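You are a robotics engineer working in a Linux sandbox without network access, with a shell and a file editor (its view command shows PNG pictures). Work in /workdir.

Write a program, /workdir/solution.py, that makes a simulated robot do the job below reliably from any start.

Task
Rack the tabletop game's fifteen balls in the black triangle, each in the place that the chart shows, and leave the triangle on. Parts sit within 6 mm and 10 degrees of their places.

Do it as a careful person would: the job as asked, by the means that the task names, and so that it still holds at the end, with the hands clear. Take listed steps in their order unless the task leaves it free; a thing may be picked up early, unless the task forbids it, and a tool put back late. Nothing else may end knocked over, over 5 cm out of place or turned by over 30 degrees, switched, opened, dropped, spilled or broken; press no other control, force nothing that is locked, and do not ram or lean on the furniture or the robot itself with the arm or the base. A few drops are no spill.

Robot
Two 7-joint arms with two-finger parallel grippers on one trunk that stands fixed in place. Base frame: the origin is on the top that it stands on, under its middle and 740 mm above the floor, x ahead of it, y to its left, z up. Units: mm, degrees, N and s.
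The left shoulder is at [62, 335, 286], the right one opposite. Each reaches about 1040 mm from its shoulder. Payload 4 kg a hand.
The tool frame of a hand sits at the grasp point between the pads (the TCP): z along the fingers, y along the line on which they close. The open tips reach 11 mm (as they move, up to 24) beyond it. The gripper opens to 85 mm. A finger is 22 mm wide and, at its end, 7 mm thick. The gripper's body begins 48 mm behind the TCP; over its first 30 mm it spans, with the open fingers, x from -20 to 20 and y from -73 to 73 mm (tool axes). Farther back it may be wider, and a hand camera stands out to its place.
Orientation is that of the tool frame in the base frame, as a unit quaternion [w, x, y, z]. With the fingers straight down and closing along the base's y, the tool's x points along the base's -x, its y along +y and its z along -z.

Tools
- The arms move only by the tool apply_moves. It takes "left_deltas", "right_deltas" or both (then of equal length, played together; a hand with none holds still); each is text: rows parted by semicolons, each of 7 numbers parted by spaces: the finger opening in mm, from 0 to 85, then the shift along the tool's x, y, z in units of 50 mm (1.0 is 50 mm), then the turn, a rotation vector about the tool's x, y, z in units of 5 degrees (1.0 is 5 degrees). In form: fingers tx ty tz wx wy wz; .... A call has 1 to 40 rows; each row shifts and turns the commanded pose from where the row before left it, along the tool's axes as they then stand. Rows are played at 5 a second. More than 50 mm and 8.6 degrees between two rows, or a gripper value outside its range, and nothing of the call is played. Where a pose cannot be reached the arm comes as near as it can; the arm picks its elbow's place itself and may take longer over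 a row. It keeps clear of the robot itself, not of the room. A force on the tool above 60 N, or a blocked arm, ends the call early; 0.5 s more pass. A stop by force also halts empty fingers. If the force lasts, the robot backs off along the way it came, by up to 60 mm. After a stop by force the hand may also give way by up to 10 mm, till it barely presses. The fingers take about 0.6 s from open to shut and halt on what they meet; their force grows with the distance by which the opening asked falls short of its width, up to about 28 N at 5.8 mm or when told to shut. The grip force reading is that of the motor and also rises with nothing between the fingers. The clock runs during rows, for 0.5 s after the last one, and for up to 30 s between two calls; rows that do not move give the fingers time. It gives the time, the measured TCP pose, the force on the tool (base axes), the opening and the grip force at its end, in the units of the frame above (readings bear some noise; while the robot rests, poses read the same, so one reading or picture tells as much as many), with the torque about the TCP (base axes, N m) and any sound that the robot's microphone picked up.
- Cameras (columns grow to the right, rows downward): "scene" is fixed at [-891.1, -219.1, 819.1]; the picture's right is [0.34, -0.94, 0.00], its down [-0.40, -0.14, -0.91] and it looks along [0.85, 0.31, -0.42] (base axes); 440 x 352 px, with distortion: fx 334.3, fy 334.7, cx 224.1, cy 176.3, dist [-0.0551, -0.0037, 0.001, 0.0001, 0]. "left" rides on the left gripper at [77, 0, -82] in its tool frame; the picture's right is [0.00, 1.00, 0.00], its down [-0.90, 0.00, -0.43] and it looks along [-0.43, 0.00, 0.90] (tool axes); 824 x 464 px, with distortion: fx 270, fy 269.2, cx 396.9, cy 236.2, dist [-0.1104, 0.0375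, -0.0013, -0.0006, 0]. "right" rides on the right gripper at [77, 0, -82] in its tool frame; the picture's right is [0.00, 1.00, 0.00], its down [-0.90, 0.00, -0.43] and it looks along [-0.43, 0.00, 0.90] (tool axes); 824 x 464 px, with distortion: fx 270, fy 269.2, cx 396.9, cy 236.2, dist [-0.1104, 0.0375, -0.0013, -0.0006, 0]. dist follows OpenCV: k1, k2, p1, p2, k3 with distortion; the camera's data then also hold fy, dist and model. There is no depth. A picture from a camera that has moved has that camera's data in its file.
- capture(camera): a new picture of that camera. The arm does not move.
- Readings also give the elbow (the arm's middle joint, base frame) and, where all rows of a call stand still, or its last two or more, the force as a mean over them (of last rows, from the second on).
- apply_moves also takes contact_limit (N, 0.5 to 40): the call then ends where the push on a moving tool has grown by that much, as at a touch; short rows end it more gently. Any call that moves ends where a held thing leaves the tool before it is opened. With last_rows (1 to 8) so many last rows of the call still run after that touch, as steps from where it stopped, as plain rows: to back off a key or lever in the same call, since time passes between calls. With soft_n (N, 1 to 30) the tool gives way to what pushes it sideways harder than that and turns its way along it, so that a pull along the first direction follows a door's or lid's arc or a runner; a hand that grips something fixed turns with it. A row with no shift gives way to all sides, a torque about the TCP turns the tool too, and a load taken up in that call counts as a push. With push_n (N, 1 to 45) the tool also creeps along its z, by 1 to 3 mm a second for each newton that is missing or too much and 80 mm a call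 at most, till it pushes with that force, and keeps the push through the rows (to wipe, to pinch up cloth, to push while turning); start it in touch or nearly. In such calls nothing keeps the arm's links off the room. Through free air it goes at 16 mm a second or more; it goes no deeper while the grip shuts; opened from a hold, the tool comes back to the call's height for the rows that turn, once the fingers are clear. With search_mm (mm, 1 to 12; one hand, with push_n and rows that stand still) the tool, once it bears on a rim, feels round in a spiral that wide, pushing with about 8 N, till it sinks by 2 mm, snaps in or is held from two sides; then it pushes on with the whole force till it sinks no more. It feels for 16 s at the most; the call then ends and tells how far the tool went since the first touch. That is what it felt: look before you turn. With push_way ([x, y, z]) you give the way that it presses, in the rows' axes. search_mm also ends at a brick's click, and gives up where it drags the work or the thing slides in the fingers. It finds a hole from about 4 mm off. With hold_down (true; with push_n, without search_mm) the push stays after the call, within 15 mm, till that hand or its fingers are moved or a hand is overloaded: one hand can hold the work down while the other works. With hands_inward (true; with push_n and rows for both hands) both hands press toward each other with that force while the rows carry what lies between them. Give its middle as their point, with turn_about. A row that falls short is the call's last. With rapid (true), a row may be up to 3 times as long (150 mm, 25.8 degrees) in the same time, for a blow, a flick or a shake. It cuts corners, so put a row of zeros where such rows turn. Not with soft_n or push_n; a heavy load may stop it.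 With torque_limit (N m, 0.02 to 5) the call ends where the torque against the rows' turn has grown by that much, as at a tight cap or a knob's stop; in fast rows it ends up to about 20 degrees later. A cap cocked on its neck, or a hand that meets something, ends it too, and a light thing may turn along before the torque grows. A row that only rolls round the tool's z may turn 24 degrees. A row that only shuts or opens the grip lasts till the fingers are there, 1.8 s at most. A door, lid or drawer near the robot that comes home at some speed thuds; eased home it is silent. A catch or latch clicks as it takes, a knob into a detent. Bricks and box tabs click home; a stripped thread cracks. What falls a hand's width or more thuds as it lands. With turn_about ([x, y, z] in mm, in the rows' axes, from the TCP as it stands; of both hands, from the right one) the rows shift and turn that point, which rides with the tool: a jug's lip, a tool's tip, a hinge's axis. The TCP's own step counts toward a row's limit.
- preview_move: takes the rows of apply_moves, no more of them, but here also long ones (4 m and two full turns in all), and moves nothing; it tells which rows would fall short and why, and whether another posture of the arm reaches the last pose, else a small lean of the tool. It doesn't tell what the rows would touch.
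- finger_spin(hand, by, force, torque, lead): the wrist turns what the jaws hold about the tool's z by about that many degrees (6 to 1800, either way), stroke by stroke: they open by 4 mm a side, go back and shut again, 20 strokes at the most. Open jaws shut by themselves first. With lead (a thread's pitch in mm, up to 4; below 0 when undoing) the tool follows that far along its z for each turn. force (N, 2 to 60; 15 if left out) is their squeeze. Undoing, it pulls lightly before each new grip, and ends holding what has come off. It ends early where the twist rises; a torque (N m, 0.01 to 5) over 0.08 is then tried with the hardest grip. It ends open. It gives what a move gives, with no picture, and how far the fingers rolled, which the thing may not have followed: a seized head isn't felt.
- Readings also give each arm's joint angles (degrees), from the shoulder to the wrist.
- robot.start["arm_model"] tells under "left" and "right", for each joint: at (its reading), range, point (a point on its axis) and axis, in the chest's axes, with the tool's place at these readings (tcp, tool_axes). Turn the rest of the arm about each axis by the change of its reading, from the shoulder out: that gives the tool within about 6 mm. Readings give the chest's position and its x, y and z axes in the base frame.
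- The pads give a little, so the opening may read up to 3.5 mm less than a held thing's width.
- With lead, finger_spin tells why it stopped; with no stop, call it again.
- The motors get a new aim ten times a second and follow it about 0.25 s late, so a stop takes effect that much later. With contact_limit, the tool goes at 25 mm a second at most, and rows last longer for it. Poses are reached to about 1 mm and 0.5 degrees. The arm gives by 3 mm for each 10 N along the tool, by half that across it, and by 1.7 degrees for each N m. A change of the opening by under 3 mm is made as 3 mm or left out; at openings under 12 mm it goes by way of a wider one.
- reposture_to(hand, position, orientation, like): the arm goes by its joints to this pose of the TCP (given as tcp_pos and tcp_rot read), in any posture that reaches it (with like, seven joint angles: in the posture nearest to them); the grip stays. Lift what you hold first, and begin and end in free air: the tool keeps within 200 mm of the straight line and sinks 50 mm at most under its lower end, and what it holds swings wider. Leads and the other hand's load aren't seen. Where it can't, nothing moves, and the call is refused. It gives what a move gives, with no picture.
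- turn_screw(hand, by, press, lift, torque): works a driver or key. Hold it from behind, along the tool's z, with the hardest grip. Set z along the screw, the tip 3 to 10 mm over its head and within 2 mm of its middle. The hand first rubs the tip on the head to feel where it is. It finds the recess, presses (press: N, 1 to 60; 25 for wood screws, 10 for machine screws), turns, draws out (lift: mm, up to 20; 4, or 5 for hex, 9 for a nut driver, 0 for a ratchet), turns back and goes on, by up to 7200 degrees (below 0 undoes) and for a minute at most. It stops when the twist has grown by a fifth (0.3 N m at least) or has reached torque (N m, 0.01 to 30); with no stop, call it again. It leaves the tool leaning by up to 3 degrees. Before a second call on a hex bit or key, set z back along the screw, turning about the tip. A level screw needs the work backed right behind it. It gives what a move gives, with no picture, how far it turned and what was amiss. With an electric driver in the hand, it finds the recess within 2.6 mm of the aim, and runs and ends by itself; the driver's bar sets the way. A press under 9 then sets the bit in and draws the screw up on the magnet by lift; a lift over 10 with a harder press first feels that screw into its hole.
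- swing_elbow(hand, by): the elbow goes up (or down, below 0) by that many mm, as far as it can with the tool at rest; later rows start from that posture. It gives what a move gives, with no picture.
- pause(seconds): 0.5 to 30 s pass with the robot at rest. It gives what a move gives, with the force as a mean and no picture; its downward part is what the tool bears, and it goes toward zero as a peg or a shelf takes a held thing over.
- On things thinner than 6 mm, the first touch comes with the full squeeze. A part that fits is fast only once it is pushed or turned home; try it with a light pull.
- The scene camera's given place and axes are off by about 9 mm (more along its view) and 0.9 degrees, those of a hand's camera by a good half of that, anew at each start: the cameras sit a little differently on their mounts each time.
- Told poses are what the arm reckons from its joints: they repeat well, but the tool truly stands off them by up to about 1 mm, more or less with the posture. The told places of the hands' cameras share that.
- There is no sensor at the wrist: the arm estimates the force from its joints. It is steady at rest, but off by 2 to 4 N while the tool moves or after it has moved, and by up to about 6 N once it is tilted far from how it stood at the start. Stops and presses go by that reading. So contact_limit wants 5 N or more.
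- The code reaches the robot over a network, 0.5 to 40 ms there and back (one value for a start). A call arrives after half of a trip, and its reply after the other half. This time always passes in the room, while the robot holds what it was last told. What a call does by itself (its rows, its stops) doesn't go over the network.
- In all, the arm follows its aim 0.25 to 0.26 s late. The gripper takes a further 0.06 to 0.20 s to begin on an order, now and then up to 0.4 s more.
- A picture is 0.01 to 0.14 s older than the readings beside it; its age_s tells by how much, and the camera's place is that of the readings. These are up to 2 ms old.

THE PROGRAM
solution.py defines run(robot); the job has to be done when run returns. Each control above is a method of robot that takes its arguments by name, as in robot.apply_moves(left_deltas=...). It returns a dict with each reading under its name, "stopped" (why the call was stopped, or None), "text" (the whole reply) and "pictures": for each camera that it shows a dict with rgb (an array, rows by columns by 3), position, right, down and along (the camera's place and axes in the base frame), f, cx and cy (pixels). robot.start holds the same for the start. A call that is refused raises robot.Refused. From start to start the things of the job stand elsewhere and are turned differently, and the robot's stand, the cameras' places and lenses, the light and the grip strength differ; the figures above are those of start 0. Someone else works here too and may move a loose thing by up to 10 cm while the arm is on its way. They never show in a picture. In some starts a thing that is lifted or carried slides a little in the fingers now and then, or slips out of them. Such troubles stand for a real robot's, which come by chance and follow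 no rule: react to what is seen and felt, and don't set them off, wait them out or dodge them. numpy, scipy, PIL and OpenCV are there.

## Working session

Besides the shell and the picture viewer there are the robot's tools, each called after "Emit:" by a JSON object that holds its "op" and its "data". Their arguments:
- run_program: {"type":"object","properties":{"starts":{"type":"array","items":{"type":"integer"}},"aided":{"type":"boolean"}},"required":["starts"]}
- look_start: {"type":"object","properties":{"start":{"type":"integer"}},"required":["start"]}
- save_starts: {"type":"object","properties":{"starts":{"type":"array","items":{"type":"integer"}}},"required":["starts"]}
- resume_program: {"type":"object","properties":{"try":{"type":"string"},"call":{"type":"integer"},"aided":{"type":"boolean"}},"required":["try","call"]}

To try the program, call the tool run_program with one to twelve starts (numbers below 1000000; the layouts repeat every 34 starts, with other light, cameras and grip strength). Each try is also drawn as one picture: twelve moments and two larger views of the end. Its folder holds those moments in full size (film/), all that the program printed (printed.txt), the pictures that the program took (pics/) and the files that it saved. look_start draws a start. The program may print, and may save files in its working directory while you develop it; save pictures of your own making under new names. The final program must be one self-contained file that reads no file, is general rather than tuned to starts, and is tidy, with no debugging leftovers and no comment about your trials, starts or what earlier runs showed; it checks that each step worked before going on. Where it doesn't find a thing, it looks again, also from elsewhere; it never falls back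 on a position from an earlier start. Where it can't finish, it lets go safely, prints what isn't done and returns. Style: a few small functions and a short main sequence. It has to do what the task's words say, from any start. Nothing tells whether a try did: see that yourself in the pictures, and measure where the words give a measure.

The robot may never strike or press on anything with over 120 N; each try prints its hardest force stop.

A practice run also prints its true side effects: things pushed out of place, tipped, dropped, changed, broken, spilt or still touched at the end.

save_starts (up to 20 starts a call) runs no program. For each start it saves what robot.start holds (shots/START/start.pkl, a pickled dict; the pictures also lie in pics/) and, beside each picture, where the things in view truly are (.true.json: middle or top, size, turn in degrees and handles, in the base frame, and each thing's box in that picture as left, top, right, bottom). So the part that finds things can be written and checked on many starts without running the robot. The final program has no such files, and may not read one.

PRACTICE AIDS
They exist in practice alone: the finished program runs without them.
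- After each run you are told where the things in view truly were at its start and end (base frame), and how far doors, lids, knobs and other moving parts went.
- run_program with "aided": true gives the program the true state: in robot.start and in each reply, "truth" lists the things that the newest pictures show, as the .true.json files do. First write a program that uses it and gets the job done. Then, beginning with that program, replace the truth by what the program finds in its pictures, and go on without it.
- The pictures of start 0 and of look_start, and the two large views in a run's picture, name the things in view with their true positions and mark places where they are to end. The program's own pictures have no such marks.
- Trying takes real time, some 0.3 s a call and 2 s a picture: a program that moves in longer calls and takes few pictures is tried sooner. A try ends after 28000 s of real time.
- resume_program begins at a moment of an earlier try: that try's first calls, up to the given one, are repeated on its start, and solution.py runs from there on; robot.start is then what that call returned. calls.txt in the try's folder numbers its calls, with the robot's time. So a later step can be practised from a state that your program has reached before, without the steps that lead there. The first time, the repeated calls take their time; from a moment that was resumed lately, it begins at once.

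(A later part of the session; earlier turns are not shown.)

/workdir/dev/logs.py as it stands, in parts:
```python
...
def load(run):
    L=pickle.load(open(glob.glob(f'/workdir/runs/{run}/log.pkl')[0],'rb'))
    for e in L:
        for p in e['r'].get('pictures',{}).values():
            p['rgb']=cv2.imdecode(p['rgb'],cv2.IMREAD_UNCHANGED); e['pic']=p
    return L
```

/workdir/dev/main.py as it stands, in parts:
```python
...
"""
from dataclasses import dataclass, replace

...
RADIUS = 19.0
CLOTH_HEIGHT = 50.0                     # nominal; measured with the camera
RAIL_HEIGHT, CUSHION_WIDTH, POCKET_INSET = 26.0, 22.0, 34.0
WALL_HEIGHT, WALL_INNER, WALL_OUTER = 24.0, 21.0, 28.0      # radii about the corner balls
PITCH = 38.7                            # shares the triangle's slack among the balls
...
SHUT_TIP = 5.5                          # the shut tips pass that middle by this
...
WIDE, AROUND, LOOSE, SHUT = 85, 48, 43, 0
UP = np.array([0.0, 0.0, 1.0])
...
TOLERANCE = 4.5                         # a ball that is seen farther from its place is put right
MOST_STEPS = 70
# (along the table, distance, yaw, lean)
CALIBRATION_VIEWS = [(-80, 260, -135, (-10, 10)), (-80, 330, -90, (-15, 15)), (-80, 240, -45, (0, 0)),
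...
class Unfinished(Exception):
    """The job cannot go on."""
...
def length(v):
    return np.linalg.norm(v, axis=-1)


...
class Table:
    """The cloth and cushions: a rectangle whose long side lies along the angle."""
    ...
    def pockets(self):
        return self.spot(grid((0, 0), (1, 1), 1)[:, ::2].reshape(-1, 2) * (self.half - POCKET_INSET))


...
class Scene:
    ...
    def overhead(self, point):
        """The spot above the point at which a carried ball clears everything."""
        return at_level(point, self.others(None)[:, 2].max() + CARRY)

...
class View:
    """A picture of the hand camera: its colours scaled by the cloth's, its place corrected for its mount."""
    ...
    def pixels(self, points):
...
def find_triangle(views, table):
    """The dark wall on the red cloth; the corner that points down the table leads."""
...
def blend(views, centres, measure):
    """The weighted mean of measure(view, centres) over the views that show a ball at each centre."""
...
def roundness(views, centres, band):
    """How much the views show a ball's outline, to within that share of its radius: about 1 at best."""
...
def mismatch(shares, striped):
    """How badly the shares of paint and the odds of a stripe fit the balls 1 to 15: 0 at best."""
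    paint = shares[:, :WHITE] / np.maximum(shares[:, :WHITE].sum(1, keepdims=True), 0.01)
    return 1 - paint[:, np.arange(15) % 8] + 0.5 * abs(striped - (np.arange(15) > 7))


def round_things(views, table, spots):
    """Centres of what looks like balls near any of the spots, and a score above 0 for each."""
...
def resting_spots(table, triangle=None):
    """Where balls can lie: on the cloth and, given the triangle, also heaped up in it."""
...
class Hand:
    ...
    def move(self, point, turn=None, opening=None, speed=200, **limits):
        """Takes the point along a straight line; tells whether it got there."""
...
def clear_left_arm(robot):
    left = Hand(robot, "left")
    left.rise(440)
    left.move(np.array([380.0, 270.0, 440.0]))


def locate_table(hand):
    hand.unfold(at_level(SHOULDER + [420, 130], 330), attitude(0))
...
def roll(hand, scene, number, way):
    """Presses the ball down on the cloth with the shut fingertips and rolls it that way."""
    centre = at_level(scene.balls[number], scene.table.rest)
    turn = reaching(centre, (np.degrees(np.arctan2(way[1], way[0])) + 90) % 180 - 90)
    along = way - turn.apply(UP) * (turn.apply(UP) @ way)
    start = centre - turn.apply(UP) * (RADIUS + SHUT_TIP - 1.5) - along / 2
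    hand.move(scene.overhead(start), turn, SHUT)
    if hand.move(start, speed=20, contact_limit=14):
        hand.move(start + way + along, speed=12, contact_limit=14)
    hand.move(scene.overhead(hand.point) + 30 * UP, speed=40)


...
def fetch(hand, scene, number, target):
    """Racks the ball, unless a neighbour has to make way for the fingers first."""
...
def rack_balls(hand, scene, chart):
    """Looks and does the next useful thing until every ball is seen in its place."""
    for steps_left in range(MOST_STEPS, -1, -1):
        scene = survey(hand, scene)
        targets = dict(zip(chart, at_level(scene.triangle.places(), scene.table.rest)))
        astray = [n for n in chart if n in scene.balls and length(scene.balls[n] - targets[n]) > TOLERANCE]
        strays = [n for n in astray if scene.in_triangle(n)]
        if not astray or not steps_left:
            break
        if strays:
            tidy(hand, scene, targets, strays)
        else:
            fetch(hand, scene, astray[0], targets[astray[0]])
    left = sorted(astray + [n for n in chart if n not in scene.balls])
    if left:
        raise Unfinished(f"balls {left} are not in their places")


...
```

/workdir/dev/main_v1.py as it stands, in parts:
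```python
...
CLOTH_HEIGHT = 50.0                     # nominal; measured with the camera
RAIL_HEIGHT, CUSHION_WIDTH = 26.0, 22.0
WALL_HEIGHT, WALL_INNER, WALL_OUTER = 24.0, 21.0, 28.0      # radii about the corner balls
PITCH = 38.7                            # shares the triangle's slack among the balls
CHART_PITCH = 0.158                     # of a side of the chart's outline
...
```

```bash
cd /workdir; sed -n 300,500p dev/main.py
```

```text
        around = triangle.middle + 115 * circle(240)
        normal = unit(triangle.offset(around))
        edge = around - triangle.offset(around) + normal * WALL_OUTER
        profile = at_level(edge[:, None] + normal[:, None] * steps[:, None], top)
        seen = view.sees(profile).all(1)
        colour = view.colours(profile)
        offsets = edge_offsets(colour[..., 0] - colour[..., 1], steps, reach)
        lever = (turned(edge - triangle.middle, 90) * normal).sum(1) * np.pi / 180
        fit = robust_fit(np.c_[normal, lever, np.ones(240)][seen], offsets[seen], 0.7)
        triangle.middle, triangle.angle = triangle.middle + fit[:2], triangle.angle + fit[2]


def blend(views, centres, measure):
    """The weighted mean of measure(view, centres) over the views that show a ball at each centre."""
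    total, count = np.zeros((len(centres), 1)), 1e-9
    for view in views:
        weight = view.weight(centres)[:, None]
        seen = np.flatnonzero(weight)
        if len(seen):
            values = np.concatenate([measure(view, centres[part]) for part in np.array_split(seen, len(seen) // 2000 + 1)])
            spread = np.zeros((len(centres), values.size // len(seen)))
            spread[seen] = values.reshape(len(seen), -1)
            total, count = total + spread * weight, count + weight
    return total / count


def roundness(views, centres, band):
    """How much the views show a ball's outline, to within that share of its radius: about 1 at best."""
    def measure(view, centres):
        inner, outer = (np.log(view.colours(view.across(centres, circle(36) * size)) + 0.1)
                        for size in (1 - band, 1 + band))
        radial = length(outer - inner) ** 2
        around = sum(length(np.roll(ring, 1, 1) - ring) ** 2 for ring in (inner, outer)) / 2
        return ((radial - around) / (radial + around + 0.04)).mean(1)

    return blend(views, centres, measure)[:, 0]


def pinpoint(views, centre, half, axes=np.eye(3)):
    """The centre, moved along the axes by half at most, at which the ball's outline is sharpest."""
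    points = centre + grid(np.zeros(len(half)), half, 0.7).reshape(-1, len(half)) @ axes[:len(half)]
    sharpness = roundness(views, points, 0.03)
    weight = np.exp((sharpness - sharpness.max()) / 0.02)
    return weight @ points / weight.sum()


def paints(colours):
    """For each colour a row that is true for its paint, lit or shaded, or for WHITE."""
    def hue(colours):
        return colours - 0.8 * colours.mean(-1, keepdims=True)

    nearest = length(hue(colours)[..., None, :] - hue(np.r_[PAINTS, 0.68 * PAINTS])).argmin(-1) % len(PAINTS)
    white = (colours.min(-1) > 0.5) | (colours.min(-1) > np.maximum(0.38, 0.8 * colours.max(-1)))
    return np.where(white, WHITE, nearest)[..., None] == np.arange(WHITE + 1)


def disc(radius):
    points = grid((0, 0), (1, 1), 0.1).reshape(-1, 2) * radius
    return points[length(points) < radius]


def paint_shares(view, centres):
    return paints(view.colours(view.across(centres, disc(0.85)))).mean(1)


def ballness(view, centres):
    """About 1 for one paint with a glint or white on it and no cloth showing through."""
    colours = view.colours(view.across(centres, disc(0.85)[::2]))
    shares = paints(colours).mean(1)
    cloth = ((colours[..., 0] > 2.7 * colours[..., 1]) & (colours[..., 0] < 0.72)).mean(1)
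    glint = np.clip((colours.min(2).max(1) - 0.3) / 0.2, 0, 1)
    return shares[:, :WHITE].max(1) + shares[:, WHITE] - 0.5 * cloth + 0.5 * (glint - 1)


def stripedness(view, centres):
    """The odds of a stripe: more white than two opposite number spots can account for."""
    def lifted(offsets):
        return np.c_[offsets, np.sqrt(1 - length(offsets) ** 2)]

    outside = abs(lifted(disc(0.96)) @ lifted(np.r_[disc(0.96), 0.99 * circle(40)]).T) < 0.86
    white = paints(view.colours(view.across(centres, disc(0.96))))[..., WHITE]
    return np.clip((white @ (outside / len(outside))).min(1) / 0.18, 0, 1)


def mismatch(shares, striped):
    """How badly the shares of paint and the odds of a stripe fit the balls 1 to 15: 0 at best."""
    paint = shares[:, :WHITE] / np.maximum(shares[:, :WHITE].sum(1, keepdims=True), 0.01)
    return 1 - paint[:, np.arange(15) % 8] + 0.5 * abs(striped - (np.arange(15) > 7))


def round_things(views, table, spots):
    """Centres of what looks like balls near any of the spots, and a score above 0 for each."""
    score = roundness(views, spots, 0.1) - 0.1 * (spots[:, 2] > table.rest + 1)
    spots, score = spots[score > 0.07], score[score > 0.07]
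    score = score + blend(views, spots, ballness)[:, 0] - LEAST_LIKENESS
    while score.max(initial=0) > 0:
        spot = spots[score.argmax()]
        centre = pinpoint(views, spot, (3.5, 3.5, 8.4) if spot[2] > table.rest + 1 else (3.5, 3.5))
        if spot[2] > table.rest + 1 and centre[2] < table.rest + 9:
            centre = pinpoint(views, at_level(centre, table.rest), (3.5, 3.5))
        yield np.append(centre, score.max())
        sight = unit(max(views, key=lambda view: view.weight(centre)).eye - centre)
        score[(length(spots - centre) < 2 * RADIUS - 3) | (length(np.cross(spots - centre, sight)) < RADIUS)] = 0


def find_balls(views, table, spots, before=()):
    """Number to centre, the clearest first. Of two that look alike, a ball is rather the one that lay there before."""
    found = np.reshape(list(round_things(views, table, spots)), (-1, 4))
    if not len(found):
        return {}
    centres, scores = found[:, :3], found[:, 3:]
    cost = mismatch(blend(views, centres, paint_shares), blend(views, centres, stripedness))
    for n in before:
        cost[:, n - 1] -= 0.2 * (length(centres - before[n]) < 10)
    return {int(n) + 1: centres[i] for i, n in zip(*linear_sum_assignment(cost - 0.5 * scores)) if cost[i, n] < 0.8}


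def resting_spots(table, triangle=None):
    """Where balls can lie: on the cloth and, given the triangle, also heaped up in it."""
    spots = table.spot(grid((0, 0), table.half - CUSHION_WIDTH - RADIUS + 8, 3)).reshape(-1, 3)
    spots = spots[length(spots[:, None] - table.pockets()).min(1) > RADIUS]
    if triangle is None:
        return spots
    heap = spots[triangle.reach(spots) < WALL_OUTER]
    return np.r_[spots[triangle.overlap(spots) < 2], heap + 16 * UP, heap + 31 * UP]


def outlines(image):
    """Corners of the triangles that are drawn in thin lines on a bright ground."""
    grey = cv2.GaussianBlur(image.min(2).astype(np.float32), (0, 0), 0.7)
    ink = grey / np.maximum(cv2.morphologyEx(grey, cv2.MORPH_CLOSE, np.ones((9, 9))), 1)
    for level in (0.8, 0.7, 0.88):
        for contour in cv2.findContours(np.uint8(ink < level), cv2.RETR_LIST, cv2.CHAIN_APPROX_SIMPLE)[0]:
            hull = np.float32(cv2.convexHull(contour))
            if cv2.contourArea(hull) > 4000:
                area, corners = cv2.minEnclosingTriangle(hull)
                if cv2.contourArea(hull) > 0.97 * area:
                    yield corners.reshape(3, 2)


def chart_discs(image, corners, depths, offsets):
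    """Colours at the offsets (down, right; in radii) of the discs; the corners are top, left and right."""
    down, right = np.moveaxis((LATTICE[:, None] + offsets / 2) * CHART_PITCH, -1, 0)
    low = 1 / 3 + down / 3 ** 0.5
    weights = np.stack([1 - 2 * low, low - right, low + right], -1) * depths
    pixels = np.float32(weights @ corners / weights.sum(-1, keepdims=True))
    return cv2.remap(image, pixels[..., 0], pixels[..., 1], cv2.INTER_LINEAR).astype(float)


def read_chart(view):
    """The numbers that the chart shows for PLACES, if this view shows it clearly."""
    lens = view.picture
    matrix = np.array([[lens["f"], 0, lens["cx"]], [0, lens["fy"], lens["cy"]], [0, 0, 1]])
    image = cv2.undistort(lens["rgb"], matrix, np.array(lens["dist"], float))
    spot, band = circle(12) * 0.38, circle(12)[[2, 3, 4, 8, 9, 10]] * 0.72
    best = 0.45, None
    for corners in outlines(image):
        rays = unit(np.c_[corners, np.ones(3)] @ np.linalg.inv(matrix).T @ view.axes.T)
        order = np.argsort(-rays[:, 2])
        corners = corners[order[[0, 1, 2] if np.linalg.det(rays[order]) < 0 else [0, 2, 1]]]
        slants = np.exp(np.insert(grid((0, 0), (0.4, 0.4), 0.04).reshape(-1, 2), 0, 0, axis=1))
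        depths = max(slants, key=lambda d: chart_discs(image, corners, d, spot).min(-1).mean()
                     - chart_discs(image, corners, d, band).min(-1).mean())
        white = np.percentile(chart_discs(image, corners, depths, spot), 80, axis=1)
        ring = chart_discs(image, corners, depths, circle(48) * 0.76) / np.maximum(white[:, None], 1)
        shares = paints(ring).mean(1)
        cost = mismatch(shares, np.clip(shares[:, WHITE:] / 0.4, 0, 1))
        places, numbers = linear_sum_assignment(cost)
        if cost[places, numbers].mean() < best[0] and (cost.argmin(1) == numbers).sum() >= 13:
            best = cost[places, numbers].mean(), [int(n) + 1 for n in numbers]
    return best[1]


# ---------------------------------------------------------------- moving

def attitude(yaw, lean=(0, 0)):
    """Fingers down, the camera toward the yaw, then leaned by that many degrees toward base x and y."""
    upright = Rotation.from_euler("xz", [180, yaw], degrees=True)
    return Rotation.from_rotvec([lean[1], -lean[0], 0], degrees=True) * upright


def reaching(point, yaw):
    """The attitude of that yaw that leans just enough to keep the arm well within its reach."""
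    way = point[:2] - SHOULDER
    beyond = length(way) - np.clip(length(way), WRIST_NEAR, WRIST_FAR)
    return attitude(yaw, unit(way) * np.degrees(np.arcsin(np.clip(beyond / WRIST, -0.6, 0.6))))


class Hand:
    """An arm. Its point is the spot between the fingers where the middle of a held ball is."""

    def __init__(self, robot, side):
        self.robot, self.side = robot, side
        self.mount = np.zeros(6)
        self.opening = WIDE
        self.point, self.turn = np.zeros(3), Rotation.identity()
        self.note(robot.start, trust=1.0)

    def note(self, reading, trust=0.4):
        """Draws the reckoned pose toward the read one, fully if the arm has not followed."""
        self.width, self.joints = reading[self.side + "_width"], reading[self.side + "_joint angles"]
```

```bash
cd /workdir; cat dev/tail.py; echo ------; cat dev/faults.py; echo ------; cat dev/faults2.py; echo -----; cat dev/check.py; ls runs; cat dev/t27.py; cat dev/data.py
```

```text
# ---- development logging (not part of the final program)
import pickle, time, traceback, sys
np.set_printoptions(precision=1, suppress=True, linewidth=200)
_NAMES='one two three four five six seven eight nine ten eleven twelve thirteen fourteen fifteen'.split()
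class _Spy:
    def __init__(s, robot):
        s.r = robot; s.start = robot.start; s.Refused = robot.Refused; s.log = []; s.tag=''; s.truth={}; s.last=robot.start
    def __getattr__(s, name):
        f = getattr(s.r, name)
        def call(**k):
            r = f(**k)
            s.last = r if 'clock' in r else s.last
            if r.get('truth'):
                t = r['truth']; t = t.get('things', t) if isinstance(t, dict) else t
                for x in t:
                    s.truth[_NAMES.index(x['name'].split()[1])+1 if x['name'].endswith(' ball') else x['name']] = np.array(x['centre'])
            who = [fr.name for fr in traceback.extract_stack()[:-1] if fr.filename == __file__ or 'solution' in fr.filename]
            s.log.append(dict(name=name, args=k, who=who, r={a: b for a, b in r.items() if a != 'text'}, truth=dict(s.truth)))
            if r['stopped']: print('   STOP', who[-3:], r['stopped'], r['right_force'], r['right_tcp_pos'], r['right_width'])
            if 'sound' in r['text'].lower() or 'heard' in r['text'].lower(): print('   SOUND', who[-3:], [l for l in r['text'].splitlines() if 'sound' in l.lower() or 'heard' in l.lower()])
            return r
        return call
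def _trace(name, show):
    f = globals()[name]
    def g(*a, **k):
        t = time.process_time()
        r = f(*a, **k)
        print(f"[{_spy.last['clock']:.0f}s #{len(_spy.log)} cpu{time.process_time()-t:.1f}] {name}", show(r, *a), 'J3', round(_spy.last['right_joint angles'][2]))
        return r
    globals()[name] = g
def _survey(sc, *a):
    e = [c - _spy.truth[n] for n, c in sc.balls.items() if n in _spy.truth]
    return f"n={len(sc.balls)} {set(range(1,16))-set(sc.balls) or ''} tri={sc.triangle.middle} {sc.triangle.angle:.1f} " + (f"err mean {np.mean(e,0)} max {length(np.array(e)).max():.1f}" if e else '')
_real_run = run
def run(robot):
    global _spy
    _spy = _Spy(robot)
    _trace('locate_table', lambda r, *a: r)
    _trace('locate_chart', lambda r, *a: r)
    _trace('calibrate', lambda r, h, *a: ((r.table, r.triangle), h.mount))
    _trace('tidy', lambda r, h, sc, tg, st: {n: sc.balls[n].round().astype(int).tolist() for n in st})
    _trace('roll', lambda r, h, sc, n, way: (n, sc.balls[n], way, _spy.truth.get(n)))
    _trace('survey', _survey)
    _trace('pick', lambda r, h, sc, n, *a: (n, r, h.width))
    _trace('put', lambda r, h, sc, n, t, *a: (n, t, h.width, _spy.truth.get(n)))
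    if '_inject' in globals(): _inject()
    try:
        _real_run(_spy)
    except Exception:
        traceback.print_exc(file=sys.stdout)
    for e in _spy.log:
        for p in e['r'].get('pictures', {}).values():
            p['rgb'] = cv2.imencode('.png', p['rgb'])[1]
    pickle.dump(_spy.log, open('log.pkl', 'wb'))
    print('clock', _spy.last['clock'], 'calls', len(_spy.log), 'pictures', sum(e['name'] == 'capture' for e in _spy.log))
    print('.' * 2400)
------

# ---- development fault injection (not part of the final program)
def _inject():
    import os
    start = int(os.getcwd().split('start')[-1]); rng = np.random.default_rng(start); real = globals()['put']; count = [0]
    when = set(rng.choice(np.arange(1, 16), 4, replace=False).tolist())
    def put(hand, scene, n, target):
        count[0] += 1
        if count[0] not in when:
            return real(hand, scene, n, target)
        goal = scene.overhead(target); way = goal - hand.point; rows = int(length(way) / 24) + 1
        share = rng.uniform(0, 1) if start % 2 else rng.uniform(0.65, 1.05)
        k = min(int(share * rows), rows); step = hand.turn.inv().apply(way / rows) / 50
        text = [f"{0 if i < k else 48} " + " ".join(f"{v:.4f}" for v in step * (i < rows)) + " 0 0 0" for i in range(k + 3)]
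        hand.note(hand.robot.apply_moves(right_deltas="; ".join(text)), trust=1.0)
        hand.set_fingers(SHUT)
        print('   SLIP', n, 'share', round(share, 2), 'at', hand.point, 'width', hand.width)
        hand.move(scene.overhead(hand.point) + 30 * UP, speed=70)
    globals()['put'] = put
------

# ---- development fault injection (not part of the final program)
def _inject():
    import os
    case = int(os.getcwd().split('start')[-1]) % 10; G = globals(); real_put, real_pick = G['put'], G['pick']; puts, picks = [0], [0]
    def drag(hand, scene, normal_deg, shift, spin):
        n = turned(np.array([1.0, 0]), scene.triangle.angle + normal_deg)
        p = at_level(scene.triangle.middle + n * (4 * RADIUS / 3 ** .5 + 24.5), scene.table.cloth + 18)
        yaw = (scene.triangle.angle + normal_deg) % 180 - 90
        hand.move(p + 60 * UP, reaching(p, yaw), 25); hand.move(p, speed=30, contact_limit=10); hand.set_fingers(0)
        q = p + at_level(np.array(shift, float), 0)
        hand.move(q, Rotation.from_euler('z', spin, degrees=True) * hand.turn, speed=20); hand.set_fingers(25); hand.move(q + 80 * UP, speed=60)
        print('   DRAGGED', shift, spin)
    def pick(hand, scene, n):
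        picks[0] += 1
        if case == 0 and picks[0] == 1: drag(hand, scene, 0, (0, 60), 22)
        if case == 1 and picks[0] == 6: drag(hand, scene, 120, (5, 35), 0)
        if case == 5 and picks[0] == 9: scene.balls[n] = scene.balls[n] + [25, 20, 0]
        return real_pick(hand, scene, n)
    def put(hand, scene, n, target):
        puts[0] += 1; k = puts[0]; T = scene.table; P = at_level(scene.triangle.places(), T.rest); m = at_level(scene.triangle.middle, T.rest)
        def drop(p):
            hand.move(scene.overhead(p), reaching(p, 0), speed=120); hand.set_fingers(48); hand.set_fingers(SHUT); hand.rise(160); print('   SLIP', n, p)
        if case == 2 and n == 1 and not G.get('_a'): G['_a'] = 1; return drop(m + [33, 0, 0])
        if case == 2 and n == 8 and not G.get('_b'): G['_b'] = 1; return drop(m + [22, 42, 0])
        if case == 2 and n == 9 and not G.get('_c'): G['_c'] = 1; return drop(m + [60, -20, 0])
        if case == 3 and k <= 8:
            p = [T.spot([90, 139]), T.spot([-130, -139]), m + [112, 10, 0], T.spot([-310, 20]), m + [-47, 80, 0], T.spot([305, -95]), T.spot([270, 138]), (scene.balls[5] + scene.balls[12]) / 2][k - 1]
            turn, short = best_approach(scene, n, p, LOOSE); hand.move(scene.overhead(p), turn, speed=120); hand.move(p + (short + .5) * UP, speed=25, contact_limit=8); hand.set_fingers(LOOSE); hand.rise(160, speed=70); print('   SLIP', n, p); return
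        if case == 4 and k == 3: return drop(T.pockets()[3])
        if case == 5 and k in (2, 7, 14): return real_put(hand, scene, n, P[{2: 13, 7: 14, 14: 14}[k]])
        return real_put(hand, scene, n, target)
    G['put'], G['pick'] = put, pick
-----
"""true end state of aided runs"""
import sys,pickle,glob,numpy as np; sys.path.insert(0,'/workdir/dev')
from main import *
np.set_printoptions(precision=1,suppress=True,linewidth=220)
chart=[14,12,7,4,13,5,11,15,6,2,9,10,3,1,8]
for f in sorted(glob.glob(f'/workdir/runs/{sys.argv[1]}/log.pkl')):
    L=pickle.load(open(f,'rb')); T=L[-1]['truth']; mid=T['tabletop pool game'][:2]+[190,0]
    P=at_level(mid+LATTICE*38.5,69); e={n:length(T[n]-p) for n,p in zip(chart,P)}
    tri=[x for l in L for x in l['r'].get('truth') or [] if x['name']=='black triangle'][-1]
    txt=open(f.replace('log.pkl','printed.txt')).read()
    print(f.split('/')[-2],'max',round(max(e.values()),1),{n:T[n].astype(int).tolist() for n in e if e[n]>6} or '','tri',np.array(tri['centre'])[:2]+[22,0]-mid,tri['yaw'],'slips',txt.count('SLIP'),'rolls',txt.count('] roll'),'picks',txt.count('] pick'),'failed',txt.count('False'),'stops',txt.count('STOP'),[l for l in txt.splitlines() if l.startswith(('Done','Not','Trace'))])
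002_start1
004_start1
005_start1
006_start0
006_start1
006_start4
006_start7
007_start1
007_start5
009_start2
010_start10
010_start11
010_start12
010_start3
010_start6
010_start8
011_start13
011_start14
011_start16
011_start9
012_start15
012_start17
012_start18
012_start19
012_start20
012_start21
012_start22
012_start23
012_start24
012_start25
012_start28
012_start31
013_start26
013_start27
013_start29
013_start30
013_start32
013_start33
014_start1040
014_start123456
014_start2077
014_start271828
014_start31415
014_start404040
014_start48213
014_start555555
014_start662607
014_start808081
014_start90210
014_start999983
015_start200
015_start201
015_start202
015_start203
015_start204
015_start205
import sys,pickle,glob,re; sys.path.insert(0,'/workdir/dev')
import main; from main import *
np.set_printoptions(precision=2,suppress=True,linewidth=200)
lsa=main.linear_sum_assignment; last=[]
def spy(c):
    r=lsa(c); last.append((c,r)); return r
main.linear_sum_assignment=spy
def margin(c,r):
    i,j=r; base=c[i,j].sum(); m=[]
    for a,b in zip(i,j):
        d=c.copy(); d[a,b]=9; m.append((d[lsa(d)].sum()-base,b+1))
    return min(m)
R=[]
for f in sorted(glob.glob('/workdir/runs/01[2-5]*/log.pkl'))[int(sys.argv[1])::2]:
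    if '204' in f: continue
    L=pickle.load(open(f,'rb')); rep=sum(e['name']=='reposture_to' for e in L)
    def pics(w):
        out=[]
        for e in L[:40]:
            if e['name']=='capture' and w in e['who']:
                p=dict(e['r']['pictures']['right']); p['rgb']=cv2.imdecode(p['rgb'],-1); out.append(p)
        return out
    cp=pics('locate_chart'); last.clear(); ch=read_chart(View(cp[-1],np.zeros(6))); c,r=min(last,key=lambda x:x[0][x[1]].sum()); mc=margin(c,r)
    line=[l for l in open(f.replace('log.pkl','printed.txt')) if '] calibrate' in l][0]
    nums=[float(x) for x in re.findall(r'-?\d+\.\d*',line.split('calibrate')[1].replace('float64',''))]
    tb=Table(np.array(nums[:2]),nums[2],np.array(nums[3:5]),nums[5]); vs=[View(p,np.array(nums[9:15])) for p in pics('survey')[:4]]
    last.clear(); B=find_balls(vs,tb,resting_spots(tb,find_triangle(vs,tb))); mb=margin(*last[-1])
    print(f.split('/')[-2][4:],'views',len(pics('locate_table')),len(cp),'rep',rep,'chart',ch==[14,12,7,4,13,5,11,15,6,2,9,10,3,1,8],round(c[r].mean(),2),(c.argmin(1)==r[1]).sum(),round(mc[0],2),mc[1],'| balls',len(last[-1][0]),round(mb[0],2),mb[1])
"""surveys from logs -> /tmp/surveys.pkl"""
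import sys,re,glob,pickle; sys.path.insert(0,'/workdir/dev')
import numpy as np, logs
out=[]
for d in sorted(glob.glob('/workdir/runs/0[1-9]*/log.pkl')):
    run=d.split('/')[-2]; L=logs.load(run); txt=open(d.replace('log.pkl','printed.txt')).read()
    line=[l for l in txt.splitlines() if '] calibrate' in l][0]
    nums=[float(x) for x in re.findall(r'-?\d+\.\d*',line.split('calibrate')[1].replace('float64',''))]
    mount=np.array(nums[9:15]); tb=(np.array(nums[:2]),nums[2],np.array(nums[3:5]),nums[5])
    group=[]
    for i,e in enumerate(L):
        if 'pic' in e and 'survey' in e['who']:
            group.append(e)
            if len(group)==(3 if run<'012' else 4):
                tr=dict(L[min(i+1,len(L)-1)]['truth'])
                out.append(dict(run=run,i=i,mount=mount,table=tb,pics=[g['pic'] for g in group],truth=tr)); group=[]
    print(run,len(out),mount,tb)
pickle.dump(out,open('/tmp/surveys.pkl','wb'))
```

```bash
cd /workdir; sed -n 488,512p dev/main.py; cat runs/015_start205/printed.txt | cut -c1-200 | grep -n -E "roll|tidy|STOP|SLIP|Done|Not" | head -60
```

```text
class Hand:
    """An arm. Its point is the spot between the fingers where the middle of a held ball is."""

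    def __init__(self, robot, side):
        self.robot, self.side = robot, side
        self.mount = np.zeros(6)
        self.opening = WIDE
        self.point, self.turn = np.zeros(3), Rotation.identity()
        self.note(robot.start, trust=1.0)

    def note(self, reading, trust=0.4):
        """Draws the reckoned pose toward the read one, fully if the arm has not followed."""
        self.width, self.joints = reading[self.side + "_width"], reading[self.side + "_joint angles"]
        turn = Rotation.from_quat(np.roll(reading[self.side + "_tcp_rot"], -1))
        miss = reading[self.side + "_tcp_pos"] + turn.apply(HOLD) - self.point
        twist = (turn * self.turn.inv()).as_rotvec(degrees=True)
        followed = not reading["stopped"] and length(miss) < 4 and length(twist) < 3
        trust = trust if followed else 1.0
        self.point = self.point + trust * miss
        self.turn = Rotation.from_rotvec(trust * twist, degrees=True) * self.turn
        return followed

    def move(self, point, turn=None, opening=None, speed=200, **limits):
        """Takes the point along a straight line; tells whether it got there."""
        turn = self.turn if turn is None else turn
11:[114s #73 cpu0.0] roll (12, array([ 663.6, -165.7,   70.2]), array([12.8,  2.3,  0. ]), array([ 664., -166.,   69.])) J3 1
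12:[114s #73 cpu0.0] tidy {12: [664, -166, 70]} J3 1
14:[131s #85 cpu0.0] roll (12, array([ 664.1, -165.8,   70.2]), array([12.8,  2.3,  0. ]), array([ 664., -166.,   69.])) J3 5
15:[131s #85 cpu0.0] tidy {12: [664, -166, 70]} J3 5
17:[148s #97 cpu0.0] roll (12, array([ 664.5, -165.7,   70.2]), array([12.8,  2.3,  0. ]), array([ 668., -165.,   69.])) J3 9
18:[148s #97 cpu0.0] tidy {12: [664, -166, 70]} J3 9
20:[165s #109 cpu0.0] roll (12, array([ 668.2, -165. ,   70.2]), array([12.8,  2.3,  0. ]), array([ 676., -163.,   69.])) J3 13
21:[165s #109 cpu0.0] tidy {12: [668, -165, 70]} J3 13
23:[182s #121 cpu0.0] roll (12, array([ 676.1, -163.3,   70.2]), array([12.8,  2.3,  0. ]), array([ 679., -163.,   69.])) J3 18
24:[182s #121 cpu0.0] tidy {12: [676, -163, 70]} J3 18
28:[209s #140 cpu0.1] tidy {12: [647, -251, 70]} J3 22
44:[344s #236 cpu0.1] tidy {13: [647, -251, 70]} J3 2
68:[541s #381 cpu0.1] tidy {2: [647, -251, 70]} J3 -3
88:Done: all fifteen balls are in their places.
```

```bash
cd /workdir; cat > dev/t28.py <<'EOF'
import sys,pickle,glob,re; sys.path.insert(0,'/workdir/dev')
import main; from main import *
np.set_printoptions(precision=2,suppress=True,linewidth=200)
for f in sorted(glob.glob('/workdir/runs/%s/log.pkl'%sys.argv[1])):
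    L=pickle.load(open(f,'rb'))
    def pics(w):
        out=[]
        for e in L[:40]:
            if e['name']=='capture' and w in e['who']:
                p=dict(e['r']['pictures']['right']); p['rgb']=cv2.imdecode(p['rgb'],-1); out.append(p)
        return out
    line=[l for l in open(f.replace('log.pkl','printed.txt')) if '] calibrate' in l][0]
    nums=[float(x) for x in re.findall(r'-?\d+\.\d*',line.split('calibrate')[1].replace('float64',''))]
    tb=Table(np.array(nums[:2]),nums[2],np.array(nums[3:5]),nums[5]); vs=[View(p,np.array(nums[9:15])) for p in pics('survey')[:4]]
    tri=find_triangle(vs,tb)
    found=np.array(list(round_things(vs,tb,resting_spots(tb,tri))))
    c=found[:,:3]; cost=mismatch(blend(vs,c,paint_shares),blend(vs,c,stripedness))
    print(f,tb)
    for x,k in zip(found,cost): print(x,k.argmin()+1,k.min().round(2), 'round',roundness(vs,x[None,:3],0.1),roundness(vs,x[None,:3],0.03),'ballness',blend(vs,x[None,:3],ballness)[0])
    ims=[]
    for v in vs:
        im=v.picture['rgb'].copy()
        for x,k in zip(found,cost):
            u,w=v.pixels(x[:3]); cv2.putText(im,str(k.argmin()+1),(int(u)+12,int(w)-12),0,0.4,(0,255,255),1)
        ims.append(im)
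    cv2.imwrite('/tmp/ph.png',np.vstack([np.hstack(ims[:2]),np.hstack(ims[2:])])[...,::-1])
EOF
python3 dev/t28.py 013_start27
```

```text
/workdir/runs/013_start27/log.pkl Table(middle=array([ 512., -165.]), angle=0.0, half=array([358., 186.]), cloth=50.76653031132838)
[ 316.65 -257.76   69.77    1.  ] 2 0.02 round [0.94] [0.69] ballness [1.]
[455.35 -84.38  69.77   1.  ] 1 0.0 round [0.94] [0.75] ballness [0.99]
[ 384.88 -258.44   69.77    0.98] 9 0.02 round [0.92] [0.81] ballness [0.99]
[ 387.22 -168.13   69.77    0.97] 5 0.09 round [0.91] [0.69] ballness [1.]
[ 455.84 -256.93   69.77    0.96] 13 0.01 round [0.93] [0.72] ballness [1.]
[ 531.62 -253.01   69.77    0.96] 6 0.01 round [0.92] [0.67] ballness [0.99]
[528.63 -85.3   69.77   0.94] 10 0.02 round [0.9] [0.67] ballness [0.99]
[244.95 -86.19  69.77   0.88] 14 0.09 round [0.87] [0.57] ballness [0.95]
[ 253.03 -256.08   69.77    0.86] 4 0.07 round [0.83] [0.45] ballness [0.98]
[ 461.02 -172.69   69.77    0.84] 12 0.08 round [0.82] [0.48] ballness [0.96]
[321.12 -84.91  69.77   0.75] 11 0.03 round [0.76] [0.5] ballness [0.93]
[385.57 -87.4   69.77   0.7 ] 3 0.06 round [0.72] [0.31] ballness [0.9]
[ 528.71 -172.11   69.77    0.63] 8 0.17 round [0.79] [0.38] ballness [0.85]
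[ 319.02 -166.83   69.77    0.59] 15 0.0 round [0.53] [0.32] ballness [0.94]
[ 253.87 -172.89   69.77    0.4 ] 7 0.04 round [0.43] [0.13] ballness [0.88]
[822.36 -21.23  69.77   0.18] 8 0.0 round [0.71] [0.22] ballness [0.5]
[ 823.79 -305.21   69.77    0.16] 8 0.0 round [0.73] [0.11] ballness [0.5]
```

View /tmp/ph.png

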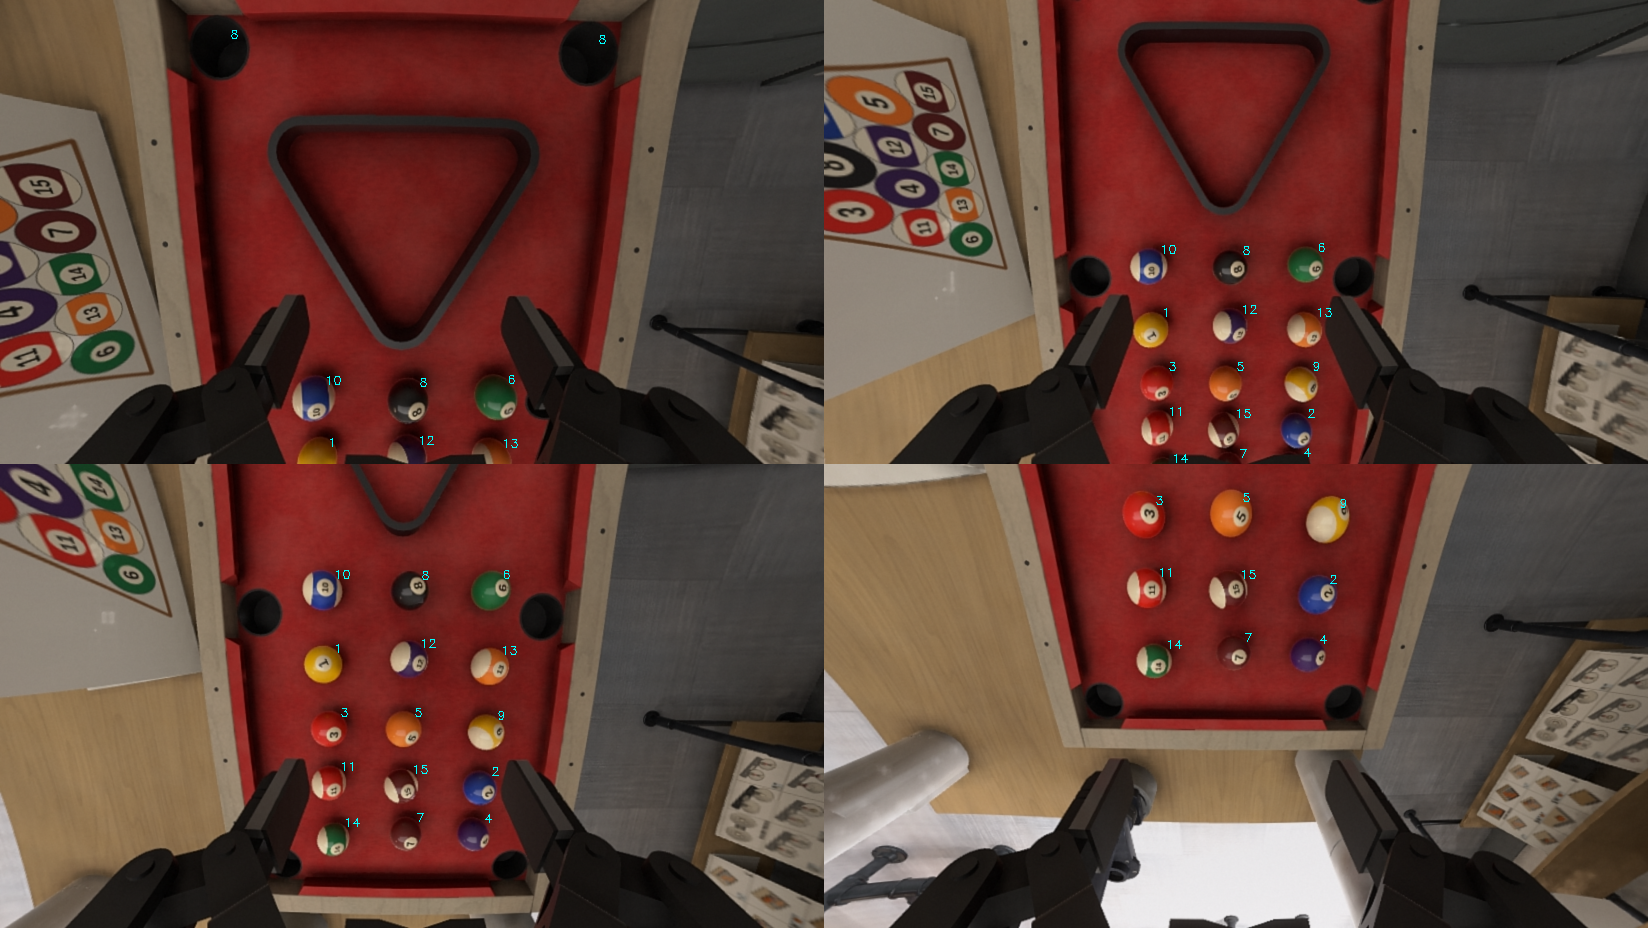

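```bash
cd /workdir; cp dev/main.py dev/main_v3.py; python3 - <<'EOF'
import re
p='dev/main.py'; s=open(p).read()
def sub(a,b):
    global s
    assert s.count(a)==1,(s.count(a),a)
    s=s.replace(a,b)
sub('RAIL_HEIGHT, CUSHION_WIDTH, POCKET_INSET = 26.0, 22.0, 34.0\n','RAIL_HEIGHT, CUSHION_WIDTH = 26.0, 22.0\nPOCKET_INSET, POCKET_RADIUS = 34.0, 26.0\n')
sub('table.pockets()).min(1) > RADIUS]','table.pockets()).min(1) > POCKET_RADIUS]')
sub('MOST_STEPS = 70\n','MOST_STEPS, MOST_TRIES = 70, 8          # in all, and to fetch one ball\n')
sub('from dataclasses import','from collections import Counter\nfrom dataclasses import')
sub('''    start = centre - turn.apply(UP) * (RADIUS + SHUT_TIP - 1.5) - along / 2
    hand.move(scene.overhead(start), turn, SHUT)
    if hand.move(start, speed=20, contact_limit=14):
        hand.move(start + way + along, speed=12, contact_limit=14)
''','''    start = centre - turn.apply(UP) * (RADIUS + SHUT_TIP) - along / 2
    hand.move(scene.overhead(start), turn, SHUT)
    if hand.move(start, speed=20, contact_limit=14):
        hand.move(start, push_n=7)
        if length(hand.point - start) < 5:
            hand.move(hand.point + way + along, speed=12, push_n=7)
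''')
sub('''    for steps_left in range(MOST_STEPS, -1, -1):
''','''    tries = Counter()
    for steps_left in range(MOST_STEPS, -1, -1):
''')
sub('''        if not astray or not steps_left:
            break
''','''        waiting = [n for n in astray if tries[n] < MOST_TRIES]
        if not (strays or waiting) or not steps_left:
            break
''')
sub('''            fetch(hand, scene, astray[0], targets[astray[0]])
''','''            tries[waiting[0]] += 1
            fetch(hand, scene, waiting[0], targets[waiting[0]])
''')
sub('''    left.move(np.array([380.0, 270.0, 440.0]))
''','''    left.move(np.array([380.0, 270.0, 440.0]))
    if left.point[1] < 150:
        raise Unfinished("the left arm did not get out of the way")
''')
open(p,'w').write(s)
EOF
(python3 dev/t27.py 0 > /tmp/a.txt & python3 dev/t27.py 1 > /tmp/b.txt; wait; cat /tmp/a.txt /tmp/b.txt); grep -n "" runs/015_start205/calls.txt | sed -n 55,75p | cut -c1-160; cat dev/main.py dev/tail.py dev/faults2.py > solution.py
```

```text
start15 views 1 1 rep 2 chart True 0.0 15 1.0 1 | balls 15 0.79 5
start18 views 1 1 rep 2 chart True 0.0 15 1.0 1 | balls 15 0.66 1
start20 views 1 1 rep 2 chart True 0.0 15 1.0 1 | balls 15 0.8 5
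start22 views 1 1 rep 2 chart True 0.0 15 1.0 1 | balls 16 0.31 3
start24 views 1 1 rep 2 chart True 0.0 15 1.0 1 | balls 15 0.72 1
start28 views 1 1 rep 2 chart True 0.0 15 1.0 1 | balls 15 0.78 5
start26 views 1 1 rep 3 chart True 0.0 15 1.0 1 | balls 15 0.77 5
start29 views 1 1 rep 1 chart True 0.0 15 1.0 1 | balls 15 0.84 5
start32 views 1 1 rep 6 chart True 0.0 15 1.0 1 | balls 15 0.8 5
start1040 views 1 1 rep 2 chart True 0.0 15 1.0 1 | balls 15 0.67 5
start2077 views 1 1 rep 2 chart True 0.0 15 1.0 1 | balls 15 0.82 5
start31415 views 1 1 rep 2 chart True 0.0 15 1.0 1 | balls 18 0.27 3
start48213 views 1 1 rep 2 chart True 0.0 15 1.0 1 | balls 15 0.8 5
start662607 views 1 1 rep 2 chart True 0.0 15 1.0 1 | balls 15 0.79 5
start90210 views 1 1 rep 2 chart True 0.0 15 1.0 1 | balls 17 0.32 3
start200 views 1 1 rep 2 chart True 0.0 15 1.0 1 | balls 15 0.82 5
start202 views 1 1 rep 4 chart True 0.0 15 1.0 1 | balls 15 0.76 5
start17 views 1 1 rep 2 chart True 0.0 15 1.0 1 | balls 15 0.79 5
start19 views 1 1 rep 2 chart True 0.0 15 1.0 1 | balls 15 0.34 1
start21 views 1 1 rep 2 chart True 0.0 15 1.0 1 | balls 15 0.86 5
start23 views 1 1 rep 2 chart True 0.0 15 1.0 1 | balls 15 0.8 5
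start25 views 1 1 rep 2 chart True 0.0 15 1.0 1 | balls 15 0.81 5
start31 views 1 1 rep 2 chart True 0.0 15 1.0 1 | balls 15 0.79 5
start27 views 1 1 rep 3 chart True 0.0 15 1.0 1 | balls 15 0.82 5
start30 views 1 1 rep 3 chart True 0.0 15 1.0 1 | balls 16 0.32 3
start33 views 1 1 rep 2 chart True 0.0 15 1.0 1 | balls 17 0.33 3
start123456 views 1 1 rep 2 chart True 0.0 15 1.0 1 | balls 15 0.76 5
start271828 views 1 1 rep 2 chart True 0.0 15 1.0 1 | balls 15 0.79 5
start404040 views 1 1 rep 2 chart True 0.0 15 1.0 1 | balls 16 0.35 3
start555555 views 1 1 rep 2 chart True 0.0 15 1.0 1 | balls 15 0.82 5
start808081 views 1 1 rep 2 chart True 0.0 15 1.0 1 | balls 15 0.83 5
start999983 views 1 1 rep 2 chart True 0.0 15 1.0 1 | balls 15 0.73 1
start201 views 1 1 rep 4 chart True 0.0 15 1.0 1 | balls 15 0.73 1
start203 views 1 1 rep 2 chart True 0.0 15 1.0 1 | balls 15 0.77 5
start205 views 1 1 rep 3 chart True 0.0 15 1.0 1 | balls 15 0.75 5
55:55 88.6 s apply_moves
56:56 90.7 s apply_moves
57:57 90.7 s capture
58:58 92.4 s apply_moves
59:59 94.1 s apply_moves
60:60 95.5 s apply_moves
61:61 97.2 s apply_moves
62:62 98.5 s apply_moves
63:63 98.6 s capture
64:64 100.1 s apply_moves
65:65 100.1 s capture
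66:66 101.6 s apply_moves
67:67 101.7 s capture
68:68 103.4 s apply_moves
69:69 103.4 s capture
70:70 107.3 s apply_moves
71:71 109.2 s apply_moves
72:72 112.1 s apply_moves
73:73 114.2 s apply_moves
74:74 115.5 s apply_moves
75:75 115.5 s capture
```

```bash
cd /workdir; python3 dev/t28.py 014_start31415; python3 dev/t28.py 012_start19 | tail -16;  python3 dev/t28.py 014_start31415 >/dev/null
```

```text
/workdir/runs/014_start31415/log.pkl Table(middle=array([ 510., -165.]), angle=0.0, half=array([356., 182.]), cloth=51.52522969000222)
[526.31 -86.15  70.53   1.  ] 10 0.0 round [0.92] [0.72] ballness [1.]
[453.31 -85.19  70.53   0.99] 9 0.21 round [0.92] [0.76] ballness [1.]
[ 529.51 -252.92   70.53    0.97] 6 0.06 round [0.89] [0.63] ballness [1.]
[ 384.23 -258.98   70.53    0.96] 9 0.0 round [0.91] [0.77] ballness [1.]
[ 316.17 -258.93   70.53    0.95] 2 0.16 round [0.88] [0.58] ballness [1.]
[ 454.25 -257.12   70.53    0.88] 13 0.27 round [0.87] [0.66] ballness [0.93]
[384.83 -88.46  70.53   0.81] 3 0.05 round [0.77] [0.45] ballness [0.96]
[243.78 -87.35  70.53   0.81] 14 0.05 round [0.83] [0.54] ballness [0.97]
[320.   -85.92  70.53   0.8 ] 11 0.01 round [0.77] [0.49] ballness [0.97]
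[ 459.23 -173.46   70.53    0.76] 12 0.44 round [0.83] [0.51] ballness [0.85]
[ 385.95 -168.94   70.53    0.74] 5 0.44 round [0.85] [0.6] ballness [0.85]
[ 526.71 -171.54   70.53    0.64] 8 0.22 round [0.67] [0.35] ballness [0.88]
[ 252.43 -257.62   70.53    0.52] 4 0.45 round [0.81] [0.42] ballness [0.67]
[ 318.41 -168.06   70.53    0.47] 15 0.31 round [0.6] [0.32] ballness [0.84]
[ 253.96 -173.63   70.53    0.4 ] 7 0.04 round [0.41] [0.13] ballness [0.92]
[ 224.89 -282.98   70.53    0.23] 3 0.05 round [0.19] [-0.23] ballness [0.94]
[228.92 -49.94  70.53   0.16] 3 0.0 round [0.19] [-0.06] ballness [0.68]
[ 283.28 -279.7    70.53    0.14] 3 0.0 round [0.2] [-0.08] ballness [0.56]
/workdir/runs/012_start19/log.pkl Table(middle=array([ 510., -165.]), angle=0.0, half=array([356., 182.]), cloth=50.44746817431596)
[ 385.04 -258.73   69.45    1.  ] 9 0.0 round [0.94] [0.84] ballness [1.]
[ 531.65 -253.04   69.45    1.  ] 6 0.07 round [0.91] [0.68] ballness [1.]
[ 456.22 -257.09   69.45    0.99] 13 0.01 round [0.91] [0.72] ballness [1.]
[ 317.5  -258.6    69.45    0.98] 2 0.09 round [0.93] [0.67] ballness [1.]
[455.54 -84.83  69.45   0.98] 9 0.17 round [0.95] [0.81] ballness [1.]
[528.7  -85.66  69.45   0.98] 10 0.0 round [0.92] [0.71] ballness [1.]
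[ 387.4  -168.68   69.45    0.98] 5 0.2 round [0.93] [0.77] ballness [1.]
[245.19 -86.82  69.45   0.92] 14 0.04 round [0.88] [0.62] ballness [0.98]
[ 461.08 -173.23   69.45    0.87] 12 0.17 round [0.85] [0.54] ballness [0.94]
[386.31 -87.95  69.45   0.83] 3 0.02 round [0.82] [0.49] ballness [0.98]
[321.36 -85.6   69.45   0.82] 11 0.07 round [0.78] [0.53] ballness [0.98]
[ 529.07 -171.34   69.45    0.81] 8 0.19 round [0.7] [0.41] ballness [0.94]
[ 253.53 -256.95   69.45    0.79] 4 0.23 round [0.84] [0.53] ballness [0.87]
[ 319.73 -167.69   69.45    0.58] 15 0.18 round [0.6] [0.37] ballness [0.91]
[ 254.65 -173.76   69.45    0.52] 7 0.01 round [0.49] [0.22] ballness [0.96]
```

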